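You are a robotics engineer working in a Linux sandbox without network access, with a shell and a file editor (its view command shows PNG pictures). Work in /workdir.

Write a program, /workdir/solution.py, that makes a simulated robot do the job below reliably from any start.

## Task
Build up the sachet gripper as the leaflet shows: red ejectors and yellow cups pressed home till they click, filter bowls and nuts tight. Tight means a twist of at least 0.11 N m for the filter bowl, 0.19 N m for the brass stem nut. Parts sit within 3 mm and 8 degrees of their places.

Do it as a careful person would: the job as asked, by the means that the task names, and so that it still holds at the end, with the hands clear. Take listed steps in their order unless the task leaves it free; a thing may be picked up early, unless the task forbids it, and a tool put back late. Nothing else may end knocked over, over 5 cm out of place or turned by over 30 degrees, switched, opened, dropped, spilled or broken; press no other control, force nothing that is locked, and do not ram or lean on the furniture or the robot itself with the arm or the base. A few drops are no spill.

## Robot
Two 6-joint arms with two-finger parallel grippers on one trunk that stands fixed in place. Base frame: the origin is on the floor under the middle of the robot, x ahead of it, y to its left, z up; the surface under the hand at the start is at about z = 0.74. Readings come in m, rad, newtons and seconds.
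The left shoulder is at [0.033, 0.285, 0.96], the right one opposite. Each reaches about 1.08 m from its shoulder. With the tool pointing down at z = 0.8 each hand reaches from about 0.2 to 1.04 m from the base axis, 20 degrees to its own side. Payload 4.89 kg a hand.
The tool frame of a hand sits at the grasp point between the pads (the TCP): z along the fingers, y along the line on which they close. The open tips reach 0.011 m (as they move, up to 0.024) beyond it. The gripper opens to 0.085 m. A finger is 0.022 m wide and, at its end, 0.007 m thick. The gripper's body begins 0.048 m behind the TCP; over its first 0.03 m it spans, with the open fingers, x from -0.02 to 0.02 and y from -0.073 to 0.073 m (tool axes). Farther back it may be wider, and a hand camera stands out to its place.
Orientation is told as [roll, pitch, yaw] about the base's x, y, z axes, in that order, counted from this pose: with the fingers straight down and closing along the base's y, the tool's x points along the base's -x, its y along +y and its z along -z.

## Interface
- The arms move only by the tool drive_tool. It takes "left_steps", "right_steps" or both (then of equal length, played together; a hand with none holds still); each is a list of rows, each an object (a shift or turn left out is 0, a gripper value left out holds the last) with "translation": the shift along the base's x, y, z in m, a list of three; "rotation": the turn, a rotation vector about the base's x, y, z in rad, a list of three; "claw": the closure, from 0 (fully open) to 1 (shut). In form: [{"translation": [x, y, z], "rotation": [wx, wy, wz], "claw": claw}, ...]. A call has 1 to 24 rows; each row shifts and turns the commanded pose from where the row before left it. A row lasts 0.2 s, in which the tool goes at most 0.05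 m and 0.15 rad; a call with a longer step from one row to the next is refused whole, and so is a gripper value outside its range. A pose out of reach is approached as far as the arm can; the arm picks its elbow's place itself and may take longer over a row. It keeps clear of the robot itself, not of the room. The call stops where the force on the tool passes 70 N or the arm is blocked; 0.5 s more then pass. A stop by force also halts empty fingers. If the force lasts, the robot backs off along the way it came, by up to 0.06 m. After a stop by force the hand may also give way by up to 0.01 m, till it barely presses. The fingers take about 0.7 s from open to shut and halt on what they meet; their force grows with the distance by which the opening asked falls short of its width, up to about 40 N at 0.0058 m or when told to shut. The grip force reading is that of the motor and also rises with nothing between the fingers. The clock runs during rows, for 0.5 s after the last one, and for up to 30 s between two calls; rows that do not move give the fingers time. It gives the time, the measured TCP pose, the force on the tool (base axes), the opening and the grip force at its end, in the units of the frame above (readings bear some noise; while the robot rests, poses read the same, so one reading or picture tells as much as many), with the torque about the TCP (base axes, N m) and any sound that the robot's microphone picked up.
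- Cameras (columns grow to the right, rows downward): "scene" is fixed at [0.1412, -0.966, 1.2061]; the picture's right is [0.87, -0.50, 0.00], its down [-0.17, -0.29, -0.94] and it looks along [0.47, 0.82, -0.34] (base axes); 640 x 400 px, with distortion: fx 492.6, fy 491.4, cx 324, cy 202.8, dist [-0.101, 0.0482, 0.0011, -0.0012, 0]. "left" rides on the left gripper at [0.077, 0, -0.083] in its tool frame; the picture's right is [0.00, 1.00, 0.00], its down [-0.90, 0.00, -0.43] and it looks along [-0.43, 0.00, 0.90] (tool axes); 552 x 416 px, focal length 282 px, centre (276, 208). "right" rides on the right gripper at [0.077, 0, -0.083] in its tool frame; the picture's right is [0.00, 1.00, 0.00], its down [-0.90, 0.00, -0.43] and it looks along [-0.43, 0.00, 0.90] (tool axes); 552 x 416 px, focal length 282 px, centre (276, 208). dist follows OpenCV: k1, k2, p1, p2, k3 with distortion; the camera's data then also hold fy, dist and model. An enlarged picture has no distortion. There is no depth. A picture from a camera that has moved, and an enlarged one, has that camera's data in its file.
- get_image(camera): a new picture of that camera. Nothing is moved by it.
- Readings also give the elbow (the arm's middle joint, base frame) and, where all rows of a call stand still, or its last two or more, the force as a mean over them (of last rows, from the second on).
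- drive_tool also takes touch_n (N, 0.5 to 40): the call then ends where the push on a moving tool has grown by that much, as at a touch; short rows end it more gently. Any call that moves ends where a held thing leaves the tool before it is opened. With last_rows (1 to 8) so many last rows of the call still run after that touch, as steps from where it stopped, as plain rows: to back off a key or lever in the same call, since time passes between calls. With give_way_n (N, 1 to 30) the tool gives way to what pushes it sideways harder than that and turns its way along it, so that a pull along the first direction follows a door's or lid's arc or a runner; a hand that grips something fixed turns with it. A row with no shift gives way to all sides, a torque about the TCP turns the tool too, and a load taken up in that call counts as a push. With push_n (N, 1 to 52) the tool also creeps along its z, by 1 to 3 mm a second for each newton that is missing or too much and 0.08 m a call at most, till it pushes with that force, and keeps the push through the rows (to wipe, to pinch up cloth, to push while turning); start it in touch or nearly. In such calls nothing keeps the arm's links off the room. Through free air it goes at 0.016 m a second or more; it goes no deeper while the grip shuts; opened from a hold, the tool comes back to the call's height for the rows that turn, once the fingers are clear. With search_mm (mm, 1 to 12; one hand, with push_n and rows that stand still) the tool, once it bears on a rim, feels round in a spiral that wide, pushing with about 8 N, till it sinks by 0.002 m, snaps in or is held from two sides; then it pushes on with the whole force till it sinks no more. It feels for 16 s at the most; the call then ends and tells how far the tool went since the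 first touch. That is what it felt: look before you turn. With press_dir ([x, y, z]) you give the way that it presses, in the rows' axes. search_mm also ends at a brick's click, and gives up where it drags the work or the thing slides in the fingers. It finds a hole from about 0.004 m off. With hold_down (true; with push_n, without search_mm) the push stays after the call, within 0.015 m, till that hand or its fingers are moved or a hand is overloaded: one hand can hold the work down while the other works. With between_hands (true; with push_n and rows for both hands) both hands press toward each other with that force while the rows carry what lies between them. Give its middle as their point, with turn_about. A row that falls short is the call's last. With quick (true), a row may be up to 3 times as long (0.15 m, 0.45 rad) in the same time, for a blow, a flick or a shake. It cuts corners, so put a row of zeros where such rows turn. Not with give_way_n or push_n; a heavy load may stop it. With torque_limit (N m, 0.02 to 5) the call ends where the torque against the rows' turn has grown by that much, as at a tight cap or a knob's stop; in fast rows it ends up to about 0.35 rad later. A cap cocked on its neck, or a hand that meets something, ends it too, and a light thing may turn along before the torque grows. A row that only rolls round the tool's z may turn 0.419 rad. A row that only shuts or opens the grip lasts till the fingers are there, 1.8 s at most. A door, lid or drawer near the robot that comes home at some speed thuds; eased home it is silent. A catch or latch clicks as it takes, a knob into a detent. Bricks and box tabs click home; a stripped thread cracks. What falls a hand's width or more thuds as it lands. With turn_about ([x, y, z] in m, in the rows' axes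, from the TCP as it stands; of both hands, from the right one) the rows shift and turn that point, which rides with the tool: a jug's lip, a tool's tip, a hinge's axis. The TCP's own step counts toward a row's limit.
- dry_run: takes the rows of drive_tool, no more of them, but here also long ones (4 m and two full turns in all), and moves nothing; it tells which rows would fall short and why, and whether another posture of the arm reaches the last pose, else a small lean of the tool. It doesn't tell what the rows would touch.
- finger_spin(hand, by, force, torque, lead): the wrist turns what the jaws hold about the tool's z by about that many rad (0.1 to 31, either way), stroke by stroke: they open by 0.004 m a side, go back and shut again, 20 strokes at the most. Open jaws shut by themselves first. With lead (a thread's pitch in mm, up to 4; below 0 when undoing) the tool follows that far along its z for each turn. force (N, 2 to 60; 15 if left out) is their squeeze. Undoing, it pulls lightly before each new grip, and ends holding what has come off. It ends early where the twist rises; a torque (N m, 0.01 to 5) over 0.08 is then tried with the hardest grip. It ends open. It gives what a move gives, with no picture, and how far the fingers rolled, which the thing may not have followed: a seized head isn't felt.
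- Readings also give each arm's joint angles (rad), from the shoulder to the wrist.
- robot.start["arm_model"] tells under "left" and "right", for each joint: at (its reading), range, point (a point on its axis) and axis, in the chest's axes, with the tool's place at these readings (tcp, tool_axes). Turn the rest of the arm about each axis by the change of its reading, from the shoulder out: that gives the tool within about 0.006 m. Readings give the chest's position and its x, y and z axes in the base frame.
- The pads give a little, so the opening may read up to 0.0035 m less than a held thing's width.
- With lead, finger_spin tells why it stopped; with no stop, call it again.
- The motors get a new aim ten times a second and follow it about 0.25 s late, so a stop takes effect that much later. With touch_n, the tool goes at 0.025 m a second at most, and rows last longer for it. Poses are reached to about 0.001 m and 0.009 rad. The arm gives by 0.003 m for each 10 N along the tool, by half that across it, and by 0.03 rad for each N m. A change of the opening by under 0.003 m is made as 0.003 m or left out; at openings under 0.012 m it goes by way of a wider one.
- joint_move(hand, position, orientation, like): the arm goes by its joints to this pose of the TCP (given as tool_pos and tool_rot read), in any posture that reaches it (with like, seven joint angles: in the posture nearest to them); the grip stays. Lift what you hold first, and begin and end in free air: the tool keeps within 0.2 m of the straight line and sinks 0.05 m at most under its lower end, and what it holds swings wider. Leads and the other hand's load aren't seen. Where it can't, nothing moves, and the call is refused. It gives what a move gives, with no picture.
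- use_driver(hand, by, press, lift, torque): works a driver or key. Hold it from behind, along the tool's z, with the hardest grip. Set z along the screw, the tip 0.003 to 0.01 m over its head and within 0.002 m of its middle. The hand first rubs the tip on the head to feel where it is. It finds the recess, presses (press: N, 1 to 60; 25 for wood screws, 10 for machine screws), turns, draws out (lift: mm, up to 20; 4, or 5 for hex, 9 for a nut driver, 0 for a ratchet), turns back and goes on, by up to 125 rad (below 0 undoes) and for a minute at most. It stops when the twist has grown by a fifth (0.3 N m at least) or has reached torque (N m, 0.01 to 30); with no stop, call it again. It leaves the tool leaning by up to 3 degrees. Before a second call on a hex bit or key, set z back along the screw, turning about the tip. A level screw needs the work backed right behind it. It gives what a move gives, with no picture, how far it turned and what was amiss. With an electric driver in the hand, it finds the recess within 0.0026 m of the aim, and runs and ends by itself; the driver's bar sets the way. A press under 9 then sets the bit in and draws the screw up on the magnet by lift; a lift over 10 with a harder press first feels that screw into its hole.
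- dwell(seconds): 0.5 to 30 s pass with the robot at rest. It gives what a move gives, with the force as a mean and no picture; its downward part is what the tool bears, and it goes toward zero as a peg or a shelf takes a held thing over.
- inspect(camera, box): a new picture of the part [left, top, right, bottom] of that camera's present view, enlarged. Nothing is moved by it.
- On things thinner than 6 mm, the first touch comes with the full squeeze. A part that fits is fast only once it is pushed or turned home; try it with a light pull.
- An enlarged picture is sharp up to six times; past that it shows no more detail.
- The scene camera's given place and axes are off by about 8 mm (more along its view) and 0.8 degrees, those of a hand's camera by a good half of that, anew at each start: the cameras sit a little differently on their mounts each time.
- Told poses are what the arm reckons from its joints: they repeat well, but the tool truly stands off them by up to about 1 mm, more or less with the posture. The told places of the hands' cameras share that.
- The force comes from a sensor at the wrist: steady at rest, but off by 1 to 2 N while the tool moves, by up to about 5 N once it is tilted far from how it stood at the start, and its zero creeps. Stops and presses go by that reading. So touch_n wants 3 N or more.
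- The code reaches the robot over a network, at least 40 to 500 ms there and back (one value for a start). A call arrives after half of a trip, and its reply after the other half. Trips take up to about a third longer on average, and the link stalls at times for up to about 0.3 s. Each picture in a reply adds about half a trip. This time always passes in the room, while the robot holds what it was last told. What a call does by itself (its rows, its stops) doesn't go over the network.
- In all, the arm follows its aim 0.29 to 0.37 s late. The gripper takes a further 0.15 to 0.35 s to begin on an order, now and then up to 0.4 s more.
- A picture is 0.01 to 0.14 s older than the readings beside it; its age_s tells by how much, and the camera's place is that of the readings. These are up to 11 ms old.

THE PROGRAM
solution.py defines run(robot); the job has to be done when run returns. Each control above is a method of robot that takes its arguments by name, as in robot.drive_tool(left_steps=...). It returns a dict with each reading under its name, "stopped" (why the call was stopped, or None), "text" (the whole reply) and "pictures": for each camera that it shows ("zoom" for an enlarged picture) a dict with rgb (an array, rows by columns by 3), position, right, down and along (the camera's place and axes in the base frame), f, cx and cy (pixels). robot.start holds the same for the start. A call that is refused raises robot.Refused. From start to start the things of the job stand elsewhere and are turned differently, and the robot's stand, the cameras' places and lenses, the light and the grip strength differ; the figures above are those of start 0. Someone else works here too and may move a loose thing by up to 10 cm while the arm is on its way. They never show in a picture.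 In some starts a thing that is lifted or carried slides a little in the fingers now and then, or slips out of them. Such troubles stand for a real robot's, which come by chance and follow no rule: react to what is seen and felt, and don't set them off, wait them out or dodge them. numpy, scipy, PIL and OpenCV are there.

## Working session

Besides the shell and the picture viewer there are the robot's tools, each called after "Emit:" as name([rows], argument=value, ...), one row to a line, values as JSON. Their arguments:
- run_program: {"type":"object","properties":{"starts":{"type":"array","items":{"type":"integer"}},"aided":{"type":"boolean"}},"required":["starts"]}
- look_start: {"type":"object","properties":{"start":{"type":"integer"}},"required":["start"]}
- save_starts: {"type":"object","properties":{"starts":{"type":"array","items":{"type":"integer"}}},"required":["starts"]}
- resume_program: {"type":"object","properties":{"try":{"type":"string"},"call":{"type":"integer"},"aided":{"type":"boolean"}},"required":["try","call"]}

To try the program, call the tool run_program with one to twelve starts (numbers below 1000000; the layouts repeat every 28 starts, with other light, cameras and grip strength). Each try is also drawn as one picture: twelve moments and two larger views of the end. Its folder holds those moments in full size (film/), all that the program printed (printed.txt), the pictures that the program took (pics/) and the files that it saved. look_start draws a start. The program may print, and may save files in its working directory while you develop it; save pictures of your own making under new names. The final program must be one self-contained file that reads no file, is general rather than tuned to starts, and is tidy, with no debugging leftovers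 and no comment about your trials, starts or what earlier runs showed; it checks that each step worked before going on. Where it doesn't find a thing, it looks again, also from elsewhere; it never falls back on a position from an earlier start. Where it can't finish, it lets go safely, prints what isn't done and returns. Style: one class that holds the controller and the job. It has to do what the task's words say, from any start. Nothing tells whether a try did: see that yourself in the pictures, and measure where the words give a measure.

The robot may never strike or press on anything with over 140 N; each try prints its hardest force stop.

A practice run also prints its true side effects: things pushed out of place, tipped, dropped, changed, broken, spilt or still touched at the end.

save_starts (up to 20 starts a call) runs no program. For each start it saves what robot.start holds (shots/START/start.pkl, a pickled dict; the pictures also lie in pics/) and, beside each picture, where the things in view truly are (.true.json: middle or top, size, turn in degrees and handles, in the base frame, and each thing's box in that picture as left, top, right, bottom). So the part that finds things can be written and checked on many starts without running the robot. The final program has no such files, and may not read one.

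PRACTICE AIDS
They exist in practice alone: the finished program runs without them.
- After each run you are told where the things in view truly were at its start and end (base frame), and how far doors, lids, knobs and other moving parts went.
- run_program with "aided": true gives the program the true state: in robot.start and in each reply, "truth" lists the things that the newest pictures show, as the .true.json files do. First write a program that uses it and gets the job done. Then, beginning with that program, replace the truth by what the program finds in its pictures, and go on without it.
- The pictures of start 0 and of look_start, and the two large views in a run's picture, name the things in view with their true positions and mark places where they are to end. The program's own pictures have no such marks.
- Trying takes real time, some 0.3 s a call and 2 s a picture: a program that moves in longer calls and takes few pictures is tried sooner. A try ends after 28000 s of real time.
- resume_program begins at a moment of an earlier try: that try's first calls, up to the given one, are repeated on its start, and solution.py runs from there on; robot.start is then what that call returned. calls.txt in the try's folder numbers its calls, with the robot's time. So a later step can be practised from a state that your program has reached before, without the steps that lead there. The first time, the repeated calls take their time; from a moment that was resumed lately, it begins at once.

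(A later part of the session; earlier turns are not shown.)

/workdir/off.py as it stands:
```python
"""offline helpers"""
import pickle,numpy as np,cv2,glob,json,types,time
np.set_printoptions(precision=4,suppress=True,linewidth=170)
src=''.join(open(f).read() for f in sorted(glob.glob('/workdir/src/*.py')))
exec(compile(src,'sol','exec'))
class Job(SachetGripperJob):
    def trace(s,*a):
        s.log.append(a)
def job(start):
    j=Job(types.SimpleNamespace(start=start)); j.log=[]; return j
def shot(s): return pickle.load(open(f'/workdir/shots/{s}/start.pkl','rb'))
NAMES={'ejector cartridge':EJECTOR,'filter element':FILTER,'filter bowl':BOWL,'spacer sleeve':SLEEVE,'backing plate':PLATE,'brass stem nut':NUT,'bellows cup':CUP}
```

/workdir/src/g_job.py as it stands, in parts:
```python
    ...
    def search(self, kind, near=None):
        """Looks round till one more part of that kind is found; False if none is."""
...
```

```bash
cd /workdir; cat x_inj.py; python3 - <<'E'
import re,glob,numpy as np,collections
tot=collections.Counter(); dr=collections.Counter()
for f in sorted(glob.glob('runs/*/log.txt')):
    L=open(f).read().split('\n'); kind=None; out=[]; n=0; grip=[]
    inj=False
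    for i,l in enumerate(L):
        m=re.search(r'\] grasp \w+ \{kind=([a-z ]+) foot',l)
        if m: kind=m[1]; n+=1; tot[kind]+=1; inj=False
        if 'INJ' in l.upper(): inj=True
        m=re.search(r'g=([\d.]+)/([\d.]+)',l)
        if m and float(m[2])>25: grip.append(float(m[2]))
        if re.search(r'\] dropped',l) and not inj:
            m=re.search(r'p=\[([^\]]*)\]',L[i-1]); out.append((kind,n,eval(m[1])[2] if m else None)); dr[kind]+=1
    if n: print(f[5:19],n,round(np.median(grip),1) if grip else None,out)
print(tot,dr)
E
```

```text
NM={'ejector cartridge':EJECTOR,'filter element':FILTER,'filter bowl':BOWL,'spacer sleeve':SLEEVE,'backing plate':PLATE,'brass stem nut':NUT,'bellows cup':CUP}
P_DROP, P_SLIDE = 0.36, 0.1
class Inj(Dev):
    def __init__(s, robot):
        super().__init__(robot); s.rng=np.random.default_rng(int(abs(robot.start['left_tool_pos'][0])*1e6)+SEED); s.plan=None; s.drops=Counter()
    def tell(s, tag, kind):
        t=s.robot.r.get_image(camera='scene').get('truth') or []
        if isinstance(t,dict): t=t.get('things',t)
        s.say(f"{tag} {kind.name}: "+' '.join(f"{np.round(x['centre'],3)}/{x.get('tilt')}" for x in t if NM.get(x['name']) is kind))
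    def lift(s):
        if not hasattr(s.load,'marked'):
            s.load.marked=True; u=s.rng.random(); kind=s.load.kind
            p=(0.7 if kind is PLATE else P_DROP)*(1 if s.drops[kind]==0 else 0.5 if s.drops[kind]==1 else 0)
            s.plan=s.rng.choice(['lift','carry','carry','carry','descent'],p=[0.25,0.22,0.22,0.21,0.1]) if u<p else None
            if u>1-P_SLIDE and s.load.lean is None:
                d=np.array([s.rng.uniform(-0.003,0.003),0,-s.rng.uniform(0,0.006)]); s.load.foot=s.load.foot+d; s.say(f'SLIDE {d}')
        return super().lift()
    def drive(s, hand, rows, **o):
        if s.load is not None and s.plan and 'translation' in rows[0] and 'push_n' not in o:
            t=np.sum([r.get('translation',[0,0,0]) for r in rows],0)
            phase='lift' if t[2]>0.05 else 'descent' if t[2]<-0.015 else 'carry' if np.hypot(*t[:2])>0.03 else None
            if phase==s.plan:
                s.plan=None; kind=s.load.kind; s.drops[kind]+=1; rows=rows[:20]
                n=len(rows); k=int(s.rng.integers(0,n+1)) if phase!='carry' or s.rng.random()<0.6 else max(n-int(s.rng.integers(2,5)),0)
                k=min(k,n); rows=[dict(r) for r in rows[:k+3]]; rows+=[{} for _ in range(k+3-len(rows))]
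                rows[k].update(s.claw(s.load.width+0.012))
                s.state.update(s.robot.drive_tool(**{hand+'_steps':rows})); s.robot.dwell(seconds=1.5)
                s.tell(f'DROP {phase} {k}/{n} at {s.tcp(hand)}',kind); raise s.Dropped
        if s.load is None: s.plan=None
        return super().drive(hand, rows, **o)
    def advance(s, kind):
        s.rounds=getattr(s,'rounds',Counter()); key=(kind,len(s.done)); s.rounds[key]+=1
        try:
            if s.rounds[key]>14: raise s.GiveUp('rounds')
            super().advance(kind)
        except s.GiveUp as e:
            s.tell(f'FAIL {e}',kind); print('FAIL',kind.name,e); s.retire()
            s.done+=[(kind,i) for i in s.missing(kind)]
SEED=5
Dev=Inj
010_start0/log 20 39.8 []
011_start1/log 13 30.7 []
011_start11/lo 20 32.8 []
011_start13/lo 21 35.8 []
011_start5/log 21 35.8 []
012_start28/lo 20 29.8 []
012_start29/lo 2 40.6 []
012_start30/lo 1 30.0 []
012_start31/lo 21 34.8 []
012_start32/lo 29 33.8 []
012_start34/lo 21 35.8 []
012_start35/lo 3 33.8 []
012_start36/lo 20 29.8 []
012_start37/lo 17 30.8 []
012_start38/lo 20 36.8 []
012_start40/lo 20 35.8 []
012_start41/lo 21 37.8 []
013_start56/lo 7 32.9 []
013_start57/lo 6 42.8 []
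013_start58/lo 7 42.9 []
013_start59/lo 7 36.7 []
013_start60/lo 7 33.8 []
013_start62/lo 6 42.0 []
013_start63/lo 7 37.8 []
013_start65/lo 7 35.7 []
014_start85/lo 21 35.8 []
014_start87/lo 20 42.8 []
014_start90/lo 22 43.8 []
014_start91/lo 28 32.8 []
014_start94/lo 22 35.8 []
014_start97/lo 23 39.8 [('stem nut', 17, 0.8547), ('stem nut', 18, 0.8885)]
015_start112/l 26 33.8 [('ejector', 1, None), ('ejector', 4, None), ('filter element', 9, None), ('backing plate', 18, None), ('stem nut', 20, None)]
015_start113/l 45 31.8 [('ejector', 3, None), ('ejector', 6, None), ('filter element', 9, None), ('filter element', 11, None), ('spacer sleeve', 25, None), ('spacer sleeve', 34, None), ('backing plate', 37, None), ('stem nut', 39, None), ('stem nut', 41, None)]
015_start114/l 33 38.7 [('filter element', 4, None), ('filter element', 5, None), ('filter bowl', 12, None), ('filter bowl', 13, None), ('spacer sleeve', 24, None), ('spacer sleeve', 25, None), ('stem nut', 28, None)]
015_start115/l 35 37.8 [('ejector', 3, None), ('filter element', 7, None), ('filter bowl', 16, None), ('backing plate', 24, None), ('backing plate', 25, None), ('stem nut', 27, 0.9127), ('stem nut', 29, None), ('cup', 34, None)]
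015_start116/l 28 42.8 [('ejector', 1, None), ('ejector', 2, None), ('filter bowl', 10, None), ('spacer sleeve', 15, None), ('backing plate', 18, None), ('stem nut', 21, None)]
015_start117/l 41 38.8 [('ejector', 4, 0.9305), ('ejector', 7, None), ('filter element', 11, None), ('filter element', 16, 0.9268), ('filter element', 17, None), ('spacer sleeve', 24, None), ('stem nut', 30, None), ('stem nut', 32, None), ('cup', 38, None), ('cup', 40, None)]
015_start118/l 34 29.8 [('ejector', 3, None), ('filter element', 7, None), ('filter element', 9, None), ('filter bowl', 12, None), ('spacer sleeve', 19, None), ('backing plate', 24, None), ('backing plate', 25, 0.8821), ('backing plate', 26, None), ('stem nut', 30, None), ('stem nut', 31, None)]
015_start119/l 39 34.8 [('ejector', 1, None), ('ejector', 5, None), ('filter bowl', 15, None), ('filter bowl', 18, None), ('spacer sleeve', 23, None), ('spacer sleeve', 26, 0.9233), ('cup', 35, None)]
015_start120/l 32 32.8 [('filter element', 4, None), ('filter bowl', 10, None), ('filter bowl', 12, None), ('spacer sleeve', 20, None), ('backing plate', 23, None), ('stem nut', 25, None)]
015_start121/l 35 36.8 [('ejector', 3, None), ('ejector', 4, None), ('filter element', 9, None), ('filter bowl', 12, None), ('filter bowl', 13, None), ('spacer sleeve', 23, None), ('spacer sleeve', 24, None), ('backing plate', 25, None), ('cup', 30, None), ('cup', 33, None)]
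015_start122/l 39 34.8 [('filter element', 6, None), ('filter element', 8, None), ('filter bowl', 11, None), ('spacer sleeve', 22, None), ('spacer sleeve', 23, None), ('backing plate', 26, None), ('stem nut', 27, None)]
015_start123/l 32 37.8 [('filter element', 4, None), ('spacer sleeve', 16, None), ('stem nut', 21, None), ('cup', 28, None), ('cup', 30, None)]
016_start140/l 12 35.6 []
016_start141/l 12 38.6 []
016_start143/l 12 36.6 []
016_start144/l 11 27.8 []
017_start145/l 15 32.8 [('stem nut', 9, 0.914), ('stem nut', 13, 0.9131), ('stem nut', 14, 0.9071)]
017_start146/l 9 33.8 []
017_start147/l 9 40.8 [('backing plate', 6, 0.8957)]
Counter({'stem nut': 176, 'spacer sleeve': 167, 'filter bowl': 164, 'ejector': 158, 'filter element': 152, 'cup': 109, 'backing plate': 53}) Counter({'stem nut': 19, 'filter element': 16, 'spacer sleeve': 15, 'ejector': 14, 'backing plate': 12, 'filter bowl': 12, 'cup': 8})
```

```bash
cd /workdir; python3 - <<'E'
import re,glob,numpy as np,collections
for f in sorted(glob.glob('runs/*/log.txt')):
    L=open(f).read().split('\n'); kind=None; out=[]; n=0; held=None
    for i,l in enumerate(L):
        m=re.search(r'kind=([a-z ]+) foot',l)
        if m and (' grasp ' in l or ' look ' in l): kind=m[1]
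        if 'left the tool' in l and not any('DROP' in x for x in L[i:i+4]):
            m=re.search(r'^\[(\d+) .*n=(\d+).*p=\[([^\]]*)\].*stopped in row (\d+)',l)
            g=[re.search(r'g=([\d.]+)/([\d.]+)',x) for x in L[max(i-4,0):i]]
            out.append((kind,m and m[1],m and f'{m[4]}/{m[2]}',m and eval(m[3])[2],[x[1] for x in g if x][-2:]))
    print(f[5:19],len(L),out)
E
```

```text
010_start0/log 549 []
011_start1/log 325 [('spacer sleeve', '310', '4/5', 0.9151, ['0.0191', '0.0191'])]
011_start11/lo 574 []
011_start13/lo 581 []
011_start5/log 573 []
012_start28/lo 558 []
012_start29/lo 89 [('ejector', '89', '5/5', 0.9279, ['0.0336', '0.0161'])]
012_start30/lo 64 [('ejector', '67', '5/5', 0.9297, ['0.0343', '0.016'])]
012_start31/lo 572 []
012_start32/lo 548 []
012_start34/lo 590 []
012_start35/lo 109 [('ejector', '108', '4/4', 0.9299, ['0.016', '0.016'])]
012_start36/lo 559 []
012_start37/lo 501 [('cup', '452', '3/3', 0.9132, ['0.0285', '0.0285'])]
012_start38/lo 563 []
012_start40/lo 563 []
012_start41/lo 577 []
013_start56/lo 163 []
013_start57/lo 151 [('stem nut', '143', '5/5', 0.9138, ['0.0445', '0.0257'])]
013_start58/lo 162 []
013_start59/lo 152 []
013_start60/lo 163 []
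013_start62/lo 141 []
013_start63/lo 165 [('stem nut', '144', '5/5', 0.914, ['0.044', '0.0256'])]
013_start65/lo 166 []
014_start85/lo 580 []
014_start87/lo 541 []
014_start90/lo 587 []
014_start91/lo 649 []
014_start94/lo 564 []
014_start97/lo 611 [('stem nut', '428', '4/6', 0.8547, ['0.026', '0.026']), ('stem nut', '447', '5/6', 0.8885, ['0.044', '0.0252'])]
015_start112/l 732 []
015_start113/l 1236 []
015_start114/l 908 []
015_start115/l 864 [('stem nut', '595', '5/5', 0.9127, ['0.0445', '0.0256'])]
015_start116/l 912 []
015_start117/l 1003 [('ejector', '122', '5/5', 0.9305, ['0.0156', '0.0156']), ('filter element', '352', '4/5', 0.9268, ['0.0117', '0.0117'])]
015_start118/l 891 [('backing plate', '585', '5/5', 0.8821, ['0.0525', '0.034'])]
015_start119/l 963 [('spacer sleeve', '585', '7/24', 0.9233, ['0.0198', '0.0198'])]
015_start120/l 799 []
015_start121/l 913 []
015_start122/l 846 []
015_start123/l 864 []
016_start140/l 359 []
016_start141/l 349 [('spacer sleeve', '194', '3/3', 0.7909, ['0.0192', '0.0192'])]
016_start143/l 355 []
016_start144/l 346 []
017_start145/l 465 [('stem nut', '251', '1/7', 0.914, ['0.025', '0.0237']), ('stem nut', '357', '5/5', 0.9131, ['0.0445', '0.0256']), ('stem nut', '376', '5/5', 0.9071, ['0.0442', '0.025'])]
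017_start146/l 427 []
017_start147/l 431 [('backing plate', '206', '5/5', 0.8957, ['0.0525', '0.034'])]
```

```bash
cd /workdir; cat rv.py; ls runs/017_start145 runs/017_start145/film | head -40; python3 rv.py 017_start145 3 1 73 74 75 76 77 78
```

```text
"""offline replay of the views of a run"""
from off import *
def load(run):
    d=pickle.load(open((glob.glob(f'/workdir/runs/{run}/views.pkl') or glob.glob(f'/workdir/runs/{run}*/views.pkl'))[0],'rb'))
    j=job(shot(0)); j.mount=d['mount']; j.tint=d['tint']; j.sites=d['sites']; j.leaflet=d['leaflet']
    j.d=d
    if 'bare' in d: j.bare=d['bare']
    return j
def getview(j,i):
    s=j.d['views'][i]; rgb=cv2.imdecode(s['png'],1); pic=dict(s['pic'],rgb=rgb)
    v=j.view(s['hand'],pic); v.tcp=s['tcp']; v.axes=s['axes']; v.gap=s['gap']; v.tags=s['tags']; v.n=s['n']; v.id=i
    j.done=[(STEPS[k],x) for k,x in s['done']]
    if 'loose' in s: j.loose=[SimpleNamespace(**dict(p,kind=STEPS[p['kind']])) for p in s['loose']]
    return v
def draw(j,v,solids,col=(255,0,255),im=None):
    im=v.picture['rgb'].copy() if im is None else im
    for s in solids:
        cv2.polylines(im,[cv2.convexHull((j.project(v,s)*8).astype(np.int32))],True,col,1,cv2.LINE_AA,3)
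    return im
def sheet(ims,cols,out,scale=1.0):
    ims=[cv2.resize(i,(int(552*scale),int(416*scale)),interpolation=cv2.INTER_AREA) for i in ims]
    while len(ims)%cols: ims.append(np.zeros_like(ims[0]))
    cv2.imwrite(out,np.vstack([np.hstack(ims[i:i+cols]) for i in range(0,len(ims),cols)])[...,::-1])
if __name__=='__main__':
    import sys
    j=load(sys.argv[1]); ims=[]
    for i in sys.argv[4:]:
        v=getview(j,int(i)); im=v.picture['rgb'].copy(); cv2.putText(im,f'v{i}',(4,22),0,0.8,(255,255,0),2); ims.append(im)
    sheet(ims,int(sys.argv[2]),'pics/m.png',float(sys.argv[3]))
def drops(pat='013'):
    import os
    for d in sorted(glob.glob(f'/workdir/runs/{pat}*')):
        if os.path.exists(d+'/drops.pkl'):
            j=load(d.split('/')[-1])
            for r in pickle.load(open(d+'/drops.pkl','rb')): yield j,d[-2:],r
def crop(j,v,c,half,size=200,im=None):
    u=j.project(v,np.array(c)); s=int(2*half/j.pixel_size(v,np.array(c)))
    return cv2.resize(cv2.getRectSubPix(v.picture['rgb'] if im is None else im,(s,s),tuple(map(float,u))),(size,size),interpolation=cv2.INTER_AREA)
def tiles(T,cols,out='/workdir/pics/m.png'):
    T=list(T)
    while len(T)%cols: T.append(np.zeros_like(T[0]))
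    cv2.imwrite(out,np.vstack([np.hstack(T[i:i+cols]) for i in range(0,len(T),cols)])[...,::-1])
runs/017_start145:
calls.txt
film
film.png
log.txt
pics
printed.txt
solution.py
views.pkl

runs/017_start145/film:
00_0s.png
01_36s.png
02_63s.png
03_104s.png
04_157s.png
05_203s.png
06_284s.png
07_357s.png
08_495s.png
09_689s.png
10_769s.png
11_899s.png
```

View /workdir/pics/m.png

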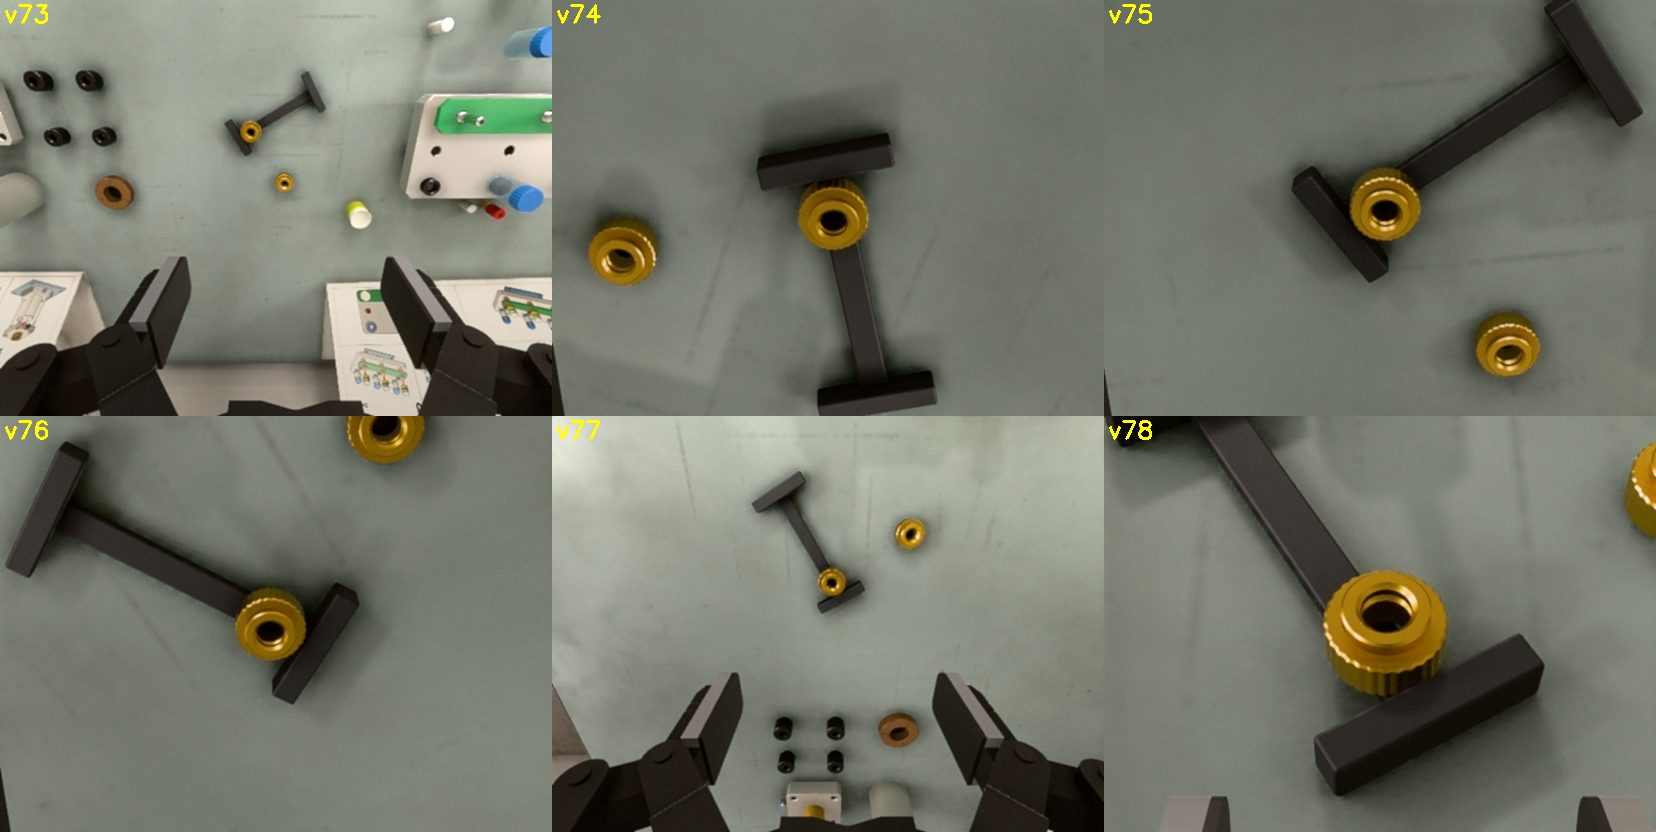

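```bash
cd /workdir; cat src/f_plan.py
```

```text
    # ------------------------------------------------------------ room to grasp

    @staticmethod
    @lru_cache
    def surface(kind):
        """Points all over a kind of thing, about its foot."""
        half = np.array([kind.length or kind.radius, kind.radius, kind.height / 2])
        grid = np.array(list(product(*(np.linspace(-1, 1, 2 * int(size / 0.006) + 3)
                                       for size in half))))
        grid = grid[np.abs(grid).max(1) == 1]
        if not kind.length:
            grid[:, :2] *= (np.abs(grid[:, :2]).max(1) / (np.hypot(*grid.T[:2]) + 1e-9))[:, None]
        return (grid + UP) * half

    def shell(self, *things):
        return np.vstack([np.zeros((0, 3))] + [self.surface(thing.kind) @ thing.axes.T + thing.foot
                                               for thing in things])

    def floor(self, part):
        """The level under which the fingers must not reach for a part."""
        return BENCH if part.kind is PLATE else max(self.body(part)[:, 2].min(), BENCH)

    def obstacles(self, hand, part):
        """Points round a part: on what is known to be there, and on what may be."""
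        block, *things = self.fixtures(hand) + [other for other in self.loose if other is not part]
        known = np.vstack([self.shell(*(thing for thing in things if not thing.doubt))] + [
            np.insert(self.leaflet + [0.3 * rise, 0], 2, BENCH + rise, 1)
            for rise in np.arange(0, 0.22, 0.01)])
        unknown = np.vstack([self.shell(*(thing for thing in things if thing.doubt)),
                             np.insert(CELLS[::2, ::2][~self.bare[::2, ::2]], 2, BENCH + 0.015, 1)])
        rim = ConvexHull(self.body(part)[:, :2]).equations
        known, unknown = (points[(points[:, :2] @ rim[:, :2].T + rim[:, 2]).max(1) > margin]
                          for points, margin in ((known, 0.001), (unknown, 0.005)))
        return [points[(np.linalg.norm(points - part.foot, axis=1) < 0.35)
                       & (points[:, 2] > self.floor(part) + 0.001)]
                for points in (np.vstack([known, self.shell(block)]), unknown)]

    @staticmethod
    def clearance(points, tips, axes, gap):
        """The least distance from the points to the hand, as it comes in along its own z."""
        half = gap / 2
        boxes = np.array([  # x from, x to, y to either side, from this far behind the tips on
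            (-PAD, PAD, half + 0.009, 0.0), (-PAD, PAD, half + 0.016, 0.015),
            (-0.014, 0.014, half + 0.033, 0.034), (-0.02, 0.02, half + 0.02, 0.038),
            (-0.02, 0.02, 0.073, 0.06), (-0.039, 0.039, 0.045, 0.09), (0.04, 0.105, 0.02, 0.087),
            (-0.065, 0.065, 0.065, 0.17)])
        local = (points[points[:, 2] > tips[2] - PAD * abs(axes[2, 0]) - 0.004] - tips) @ axes
        x, y, z = local[(np.abs(local - [0.02, 0, -0.2]) < [0.1, 0.088, 0.215]).all(1)].T[..., None]
        out = np.stack([np.maximum(boxes[:, 0] - x, x - boxes[:, 1]), np.abs(y) - boxes[:, 2],
                        boxes[:, 3] + z])
        apart = np.where((out > 0).any(0), np.linalg.norm(np.maximum(out, 0), axis=0), out.max(0))
        return apart.min(initial=1.0)

    def crowding(self, obstacles, tips, axes, gap, wrist):
        """The cost of having little room: high if the hand may brush something, infinite if hit."""
        known, unknown = (self.clearance(points, tips, axes, gap) for points in obstacles)
        if known < -0.004 or np.sum((obstacles[0] - wrist) ** 2, 1).min(initial=1) < 0.075 ** 2:
            return np.inf
        return 15 * (known < 0) + sum(
            weight * (150 * max(0.012 - room, 0) + 1500 * max(0.004 - room, 0))
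            for weight, room in ((1, known), (0.5, max(unknown, -0.004))))

    def posture(self, hand, points, pitch, yaw):
        """That yaw as the wrist takes it, and the wrist's place, at the first of the points.

        None if the arm cannot hold the tool so at all of them.
        """
        middle = self.heading(hand, points[0], pitch, yaw)
        roll = self.wrap(yaw - middle)
        if abs(roll) > WRIST - 0.6 * pitch ** 2:
            return None
        wrists = [self.wrist(hand, point, pitch, yaw) for point in points]
        return None if any(wrist is None for wrist in wrists) else (middle + roll, wrists[0])

    def serves(self, hand, kind, point):
        """Whether that hand can bring a part down there, pointing straight down."""
        return self.wrist(hand, np.r_[point[:2], CLEAR + kind.grip + self.tip(0)]) is not None

    # ------------------------------------------------------------ ways to grasp

    def sides(self, part):
        """The ways to close on a part: tool yaws, its tilt as seen from them, where, and a cost.

        The tilt is None for closing on its two ends.
        """
        kind, axis, middle = part.kind, part.axes[:, 2], self.middle(part)
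        lengthwise = np.arctan2(*part.axes[1::-1, 0 if kind is PLATE else 2])
        if kind is not PLATE and abs(axis[2]) > 0.995:
            yield np.arange(36) * np.pi / 18, np.pi * (axis[2] < 0), middle, 0
            return
        for yaw in (lengthwise, lengthwise + np.pi):
            tilt = np.arctan2(axis @ self.turn(yaw)[:, 0], axis[2])
            for shift in (0, 0.02, -0.02, 0.035, -0.035, 0.06, -0.06) if kind is PLATE else (0,):
                yield [yaw], tilt, middle + shift * part.axes[:, 0], 30 * abs(shift)
        if kind is not PLATE and abs(axis[2]) < 0.25:
            yield lengthwise + np.array([0.5, -0.5]) * np.pi, None, middle, 1

    def outcome(self, kind, tilt, pitch):
        """The best rest to which the hand can turn a part: work then left, pitch, middle's height."""
        if tilt is None:
            return 8, 0.0, kind.radius
        rests = [(3, 0, kind.height / 2), (3 if len(kind.layers) == 1 else 13, np.pi, kind.height / 2)]
        rests += [(8, side * np.pi / 2, kind.radius) for side in (1, -1) if kind is not PLATE]
        leans = [(work, pitch + self.wrap(aim - tilt), rise) for work, aim, rise in rests]
        return min(((work, np.clip(lean, *LEAN), rise) for work, lean, rise in leans
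                    if LEAN[0] - 0.08 < lean < LEAN[1] + 0.08), default=(np.inf, 0.0, 0.0))

    def holds(self, kind, tilt, pitch, rise):
        """Where the fingertips may be, from the middle of a part that is so high off its floor.

        Gives the cost, the tips in tool axes, and the pitch for putting the part down again,
        which is None if it can be fitted as it is held.
        """
        if pitch == 0 and tilt is not None and abs(tilt) < 0.03:
            yield 0, min(kind.height / 2 - kind.grip, rise - 0.0015) * UP, None
        work, lean, next_rise = self.outcome(kind, tilt, pitch)
        wide = [layer for layer in kind.layers if layer.radius > kind.radius - 0.0006]
        spine = np.arange(wide[-1].low, wide[0].high, 0.0005) - kind.height / 2
        if tilt is None:
            spine, tilt = np.arange(-1, 1, 0.05) * kind.layers[-1].radius, 0
        across, along = np.outer([-np.sin(tilt - pitch), -np.cos(tilt - pitch)], spine)
        for offset in across.mean() + np.arange(-6, 7) * 0.004:
            deepest = min((height - 0.0015 + offset * np.sin(angle) - PAD * abs(np.sin(angle)))
                          / np.cos(angle) for angle, height in ((pitch, rise), (lean, next_rise)))
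            for depth in {min(deepest, along.mean() + cap) for cap in (0.008, 0.001)}:
                contact = 0.0005 * np.sum((np.abs(across - offset) < PAD - 0.001)
                                          & (along < depth - 0.001))
                if contact >= 0.0035:
                    yield (work + 2 * abs(pitch) + 150 * max(0.012 - contact, 0)
                           + 30 * abs(offset - across.mean()), np.array([offset, 0, depth]), lean)

    def plan_grasp(self, hand, part, limit=np.inf):
        """The best way, if any costs less than limit, for that hand to take a part."""
        kind, best = part.kind, None
        obstacles, floor = self.obstacles(hand, part), self.floor(part)
        ways = [(cost + extra, yaws, pitch, centre, offset, lean,
                 2 * kind.radius if tilt is not None else kind.height)
                for yaws, tilt, centre, extra in self.sides(part) for pitch in PITCHES
                for cost, offset, lean in self.holds(kind, tilt, pitch, centre[2] - floor)]
        for base, yaws, pitch, centre, offset, lean, width in sorted(ways, key=lambda way: way[0]):
            for yaw in yaws if base < limit else ():
                axes = self.turn(yaw, pitch) @ DOWN
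                tips = centre + axes @ offset
                tcp = tips - self.tip(width) * axes[:, 2]
                back = (max(0.035, (DECK + PAD - tips[2]) / np.cos(pitch)) if pitch
                        else self.body(part)[:, 2].max() + 0.012 - tips[2])
                ready = tcp - back * axes[:, 2]
                posture = self.posture(hand, (tcp, ready, np.r_[ready[:2], HOVER]), pitch, yaw)
                if posture is None:
                    continue
                yaw, wrist = posture
                sight = centre - 0.04 * self.turn(yaw)[:, 0]
                handicap = (base + 0.15 * abs(yaw - self.yaw(hand))
                            + 1.5 * (centre[2] < DECK and self.block_distance(hand, sight) < 0.012)
                            + 5 * sum(abs(self.wrap(yaw - old.yaw)) + abs(pitch - old.pitch) < 0.5
                                      for old in part.tried))
                for play, extra in ((0.018, 0), (0.009, 0.7), (0.005, 4)):
                    if handicap + extra >= limit:
                        break
                    cost = handicap + extra + self.crowding(obstacles, tips, axes, width + play, wrist)
                    if cost < limit:
                        limit, best = cost, SimpleNamespace(
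                            cost=cost, yaw=yaw, pitch=pitch, lean=lean, width=width, gap=width + play,
                            offset=tcp - part.foot, ready=ready)
        return best

    def plan_route(self, part, indices):
        """For each station: the cost, the hand and the grasp with which the part best begins."""
        routes, limit = {index: (1e3, None, None) for index in indices}, np.inf
        for hand in sorted(SIDE, key=lambda hand: np.linalg.norm(part.foot - self.pivot[hand])):
            grasp = self.plan_grasp(hand, part, limit)
            for index in indices if grasp else ():
                goal = self.station(hand, part.kind, index).foot
                cost = (grasp.cost + 0.5 * (hand != self.active) + np.linalg.norm(part.foot - goal)
                        + 4 * (grasp.lean is None and not self.serves(hand, part.kind, goal))
                        + 2 * self.misses[hand, part.kind, index])
                routes[index] = min(routes[index], (cost, hand, grasp), key=lambda route: route[0])
                limit = max(route[0] for route in routes.values())
        return routes

    def choose(self, parts, indices):
        """The next part, station, hand and grasp, such that the rest go as directly as they can.

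        What lies on the block is in the way, and goes first.
        """
        routes = [self.plan_route(part, indices) for part in parts]
        order = min(permutations(indices, len(parts)),
                    key=lambda order: sum(route[index][0] for route, index in zip(routes, order)))
        part, index, (_, hand, grasp) = min(
            ((part, index, route[index]) for part, index, route in zip(parts, order, routes)),
            key=lambda way: way[2][0] - 50 * (self.middle(way[0])[2] > DECK))
        return part, index, hand, grasp

    # ------------------------------------------------------------ ways to let go

    def plan_release(self, part, yaw, pitch, obstacles):
        """The cost of leaving the load as that part lies, and the yaw as the wrist takes it."""
        load, axes = self.load, self.turn(yaw, pitch) @ DOWN
        tcp = part.foot - axes @ load.foot
        posture = self.posture(load.hand, (tcp, np.r_[tcp[:2], load.level]), pitch, yaw)
        if posture is None:
            return np.inf, None
        yaw, wrist = posture
        return 0.15 * abs(yaw - self.yaw(load.hand)) + self.crowding(
            obstacles, tcp + self.tip(load.width) * axes[:, 2], axes, load.width + 0.01, wrist), yaw

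    def plan_fitting(self, goal):
        """The tool's yaw for fitting the load there; None if this hand has no way to."""
        obstacles = self.obstacles(self.load.hand, goal)
        yaws = (self.site(self.load.hand)[2] + np.array([0.5, -0.5]) * np.pi if goal.kind is PLATE
                else np.arange(24) * np.pi / 12)
        cost, yaw = min((self.plan_release(goal, yaw, 0.0, obstacles) for yaw in yaws),
                        key=lambda option: option[0])
        return yaw if cost < np.inf else None

    def laid(self, spot, yaw, pitch):
        """The load as it would lie on the bench at that spot, with the tool so turned."""
        part = self.thing(self.load.kind, np.zeros(3), self.turn(yaw, pitch) @ DOWN @ self.load.axes)
        part.foot = np.r_[spot - self.middle(part)[:2], BENCH - self.body(part)[:, 2].min()]
        return part

    def free_spots(self, index):
        """Empty places, with their cost, that a hand which serves that station can reach too."""
        hand, kind = self.load.hand, self.load.kind
        takers = [other for other in SIDE
                  if self.serves(other, kind, self.station(other, kind, index).foot)]
        spots = CELLS[::6, ::6][ndimage.binary_erosion(self.bare, iterations=7)[::6, ::6]]
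        spots = spots[self.in_work_area(hand, spots) & (self.block_distance(hand, spots) > 0.05)]
        taken = np.vstack([self.shell(*self.fixtures(hand), *self.loose)[:, :2], self.leaflet])
        costs = (np.linalg.norm(spots - self.tcp(hand)[:2], axis=1)
                 + 15 * np.maximum(0.07 + kind.length / 2 - KDTree(taken).query(spots)[0], 0))
        return [(costs[k], spots[k]) for k in np.argsort(costs) if self.serves(hand, kind, spots[k])
                and any(self.serves(other, kind, spots[k]) for other in takers)]

    def plan_rest(self, index, pitch):
        """The load as it best waits on the bench for its next grasp, and the tool's yaw there."""
        best = (np.inf, None, None)
        for tries, (handicap, spot) in enumerate(self.free_spots(index)[:60]):
            if best[0] < 100 and tries >= 8:
                break
            here = self.thing(BOSS, np.r_[spot, BENCH])
            obstacles, options = self.obstacles(self.load.hand, here), []
            taken = KDTree(np.vstack([*obstacles, np.zeros(3)])[:, :2])
            for yaw in np.arange(16) * np.pi / 8:
                part = self.laid(spot, yaw, pitch)
                if taken.query(self.shell(part)[:, :2])[0].min() > 0.012:
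                    options.append((*self.plan_release(part, yaw, pitch, obstacles), part))
            for cost, yaw, part in sorted(options, key=lambda option: option[0])[:2]:
                if handicap + cost < best[0]:
                    cost += handicap + self.plan_route(self.righted(part), [index])[index][0]
                    best = min(best, (cost, part, yaw), key=lambda rest: rest[0])
        if best[1] is None:
            raise self.GiveUp("there is no free place on the bench")
        return best[1:]

    def righted(self, part):
        """A part that was put down, as it will come to rest."""
        kind, rise = part.kind, part.axes[2, 2]
        if rise > 0.9 or rise < -0.9 and len(kind.layers) == 1:
            return self.thing(kind, np.r_[self.middle(part)[:2], BENCH],
                              self.turn(np.arctan2(*part.axes[1::-1, 0])))
        return self.thing(kind, part.foot, part.axes, doubt=True)
```

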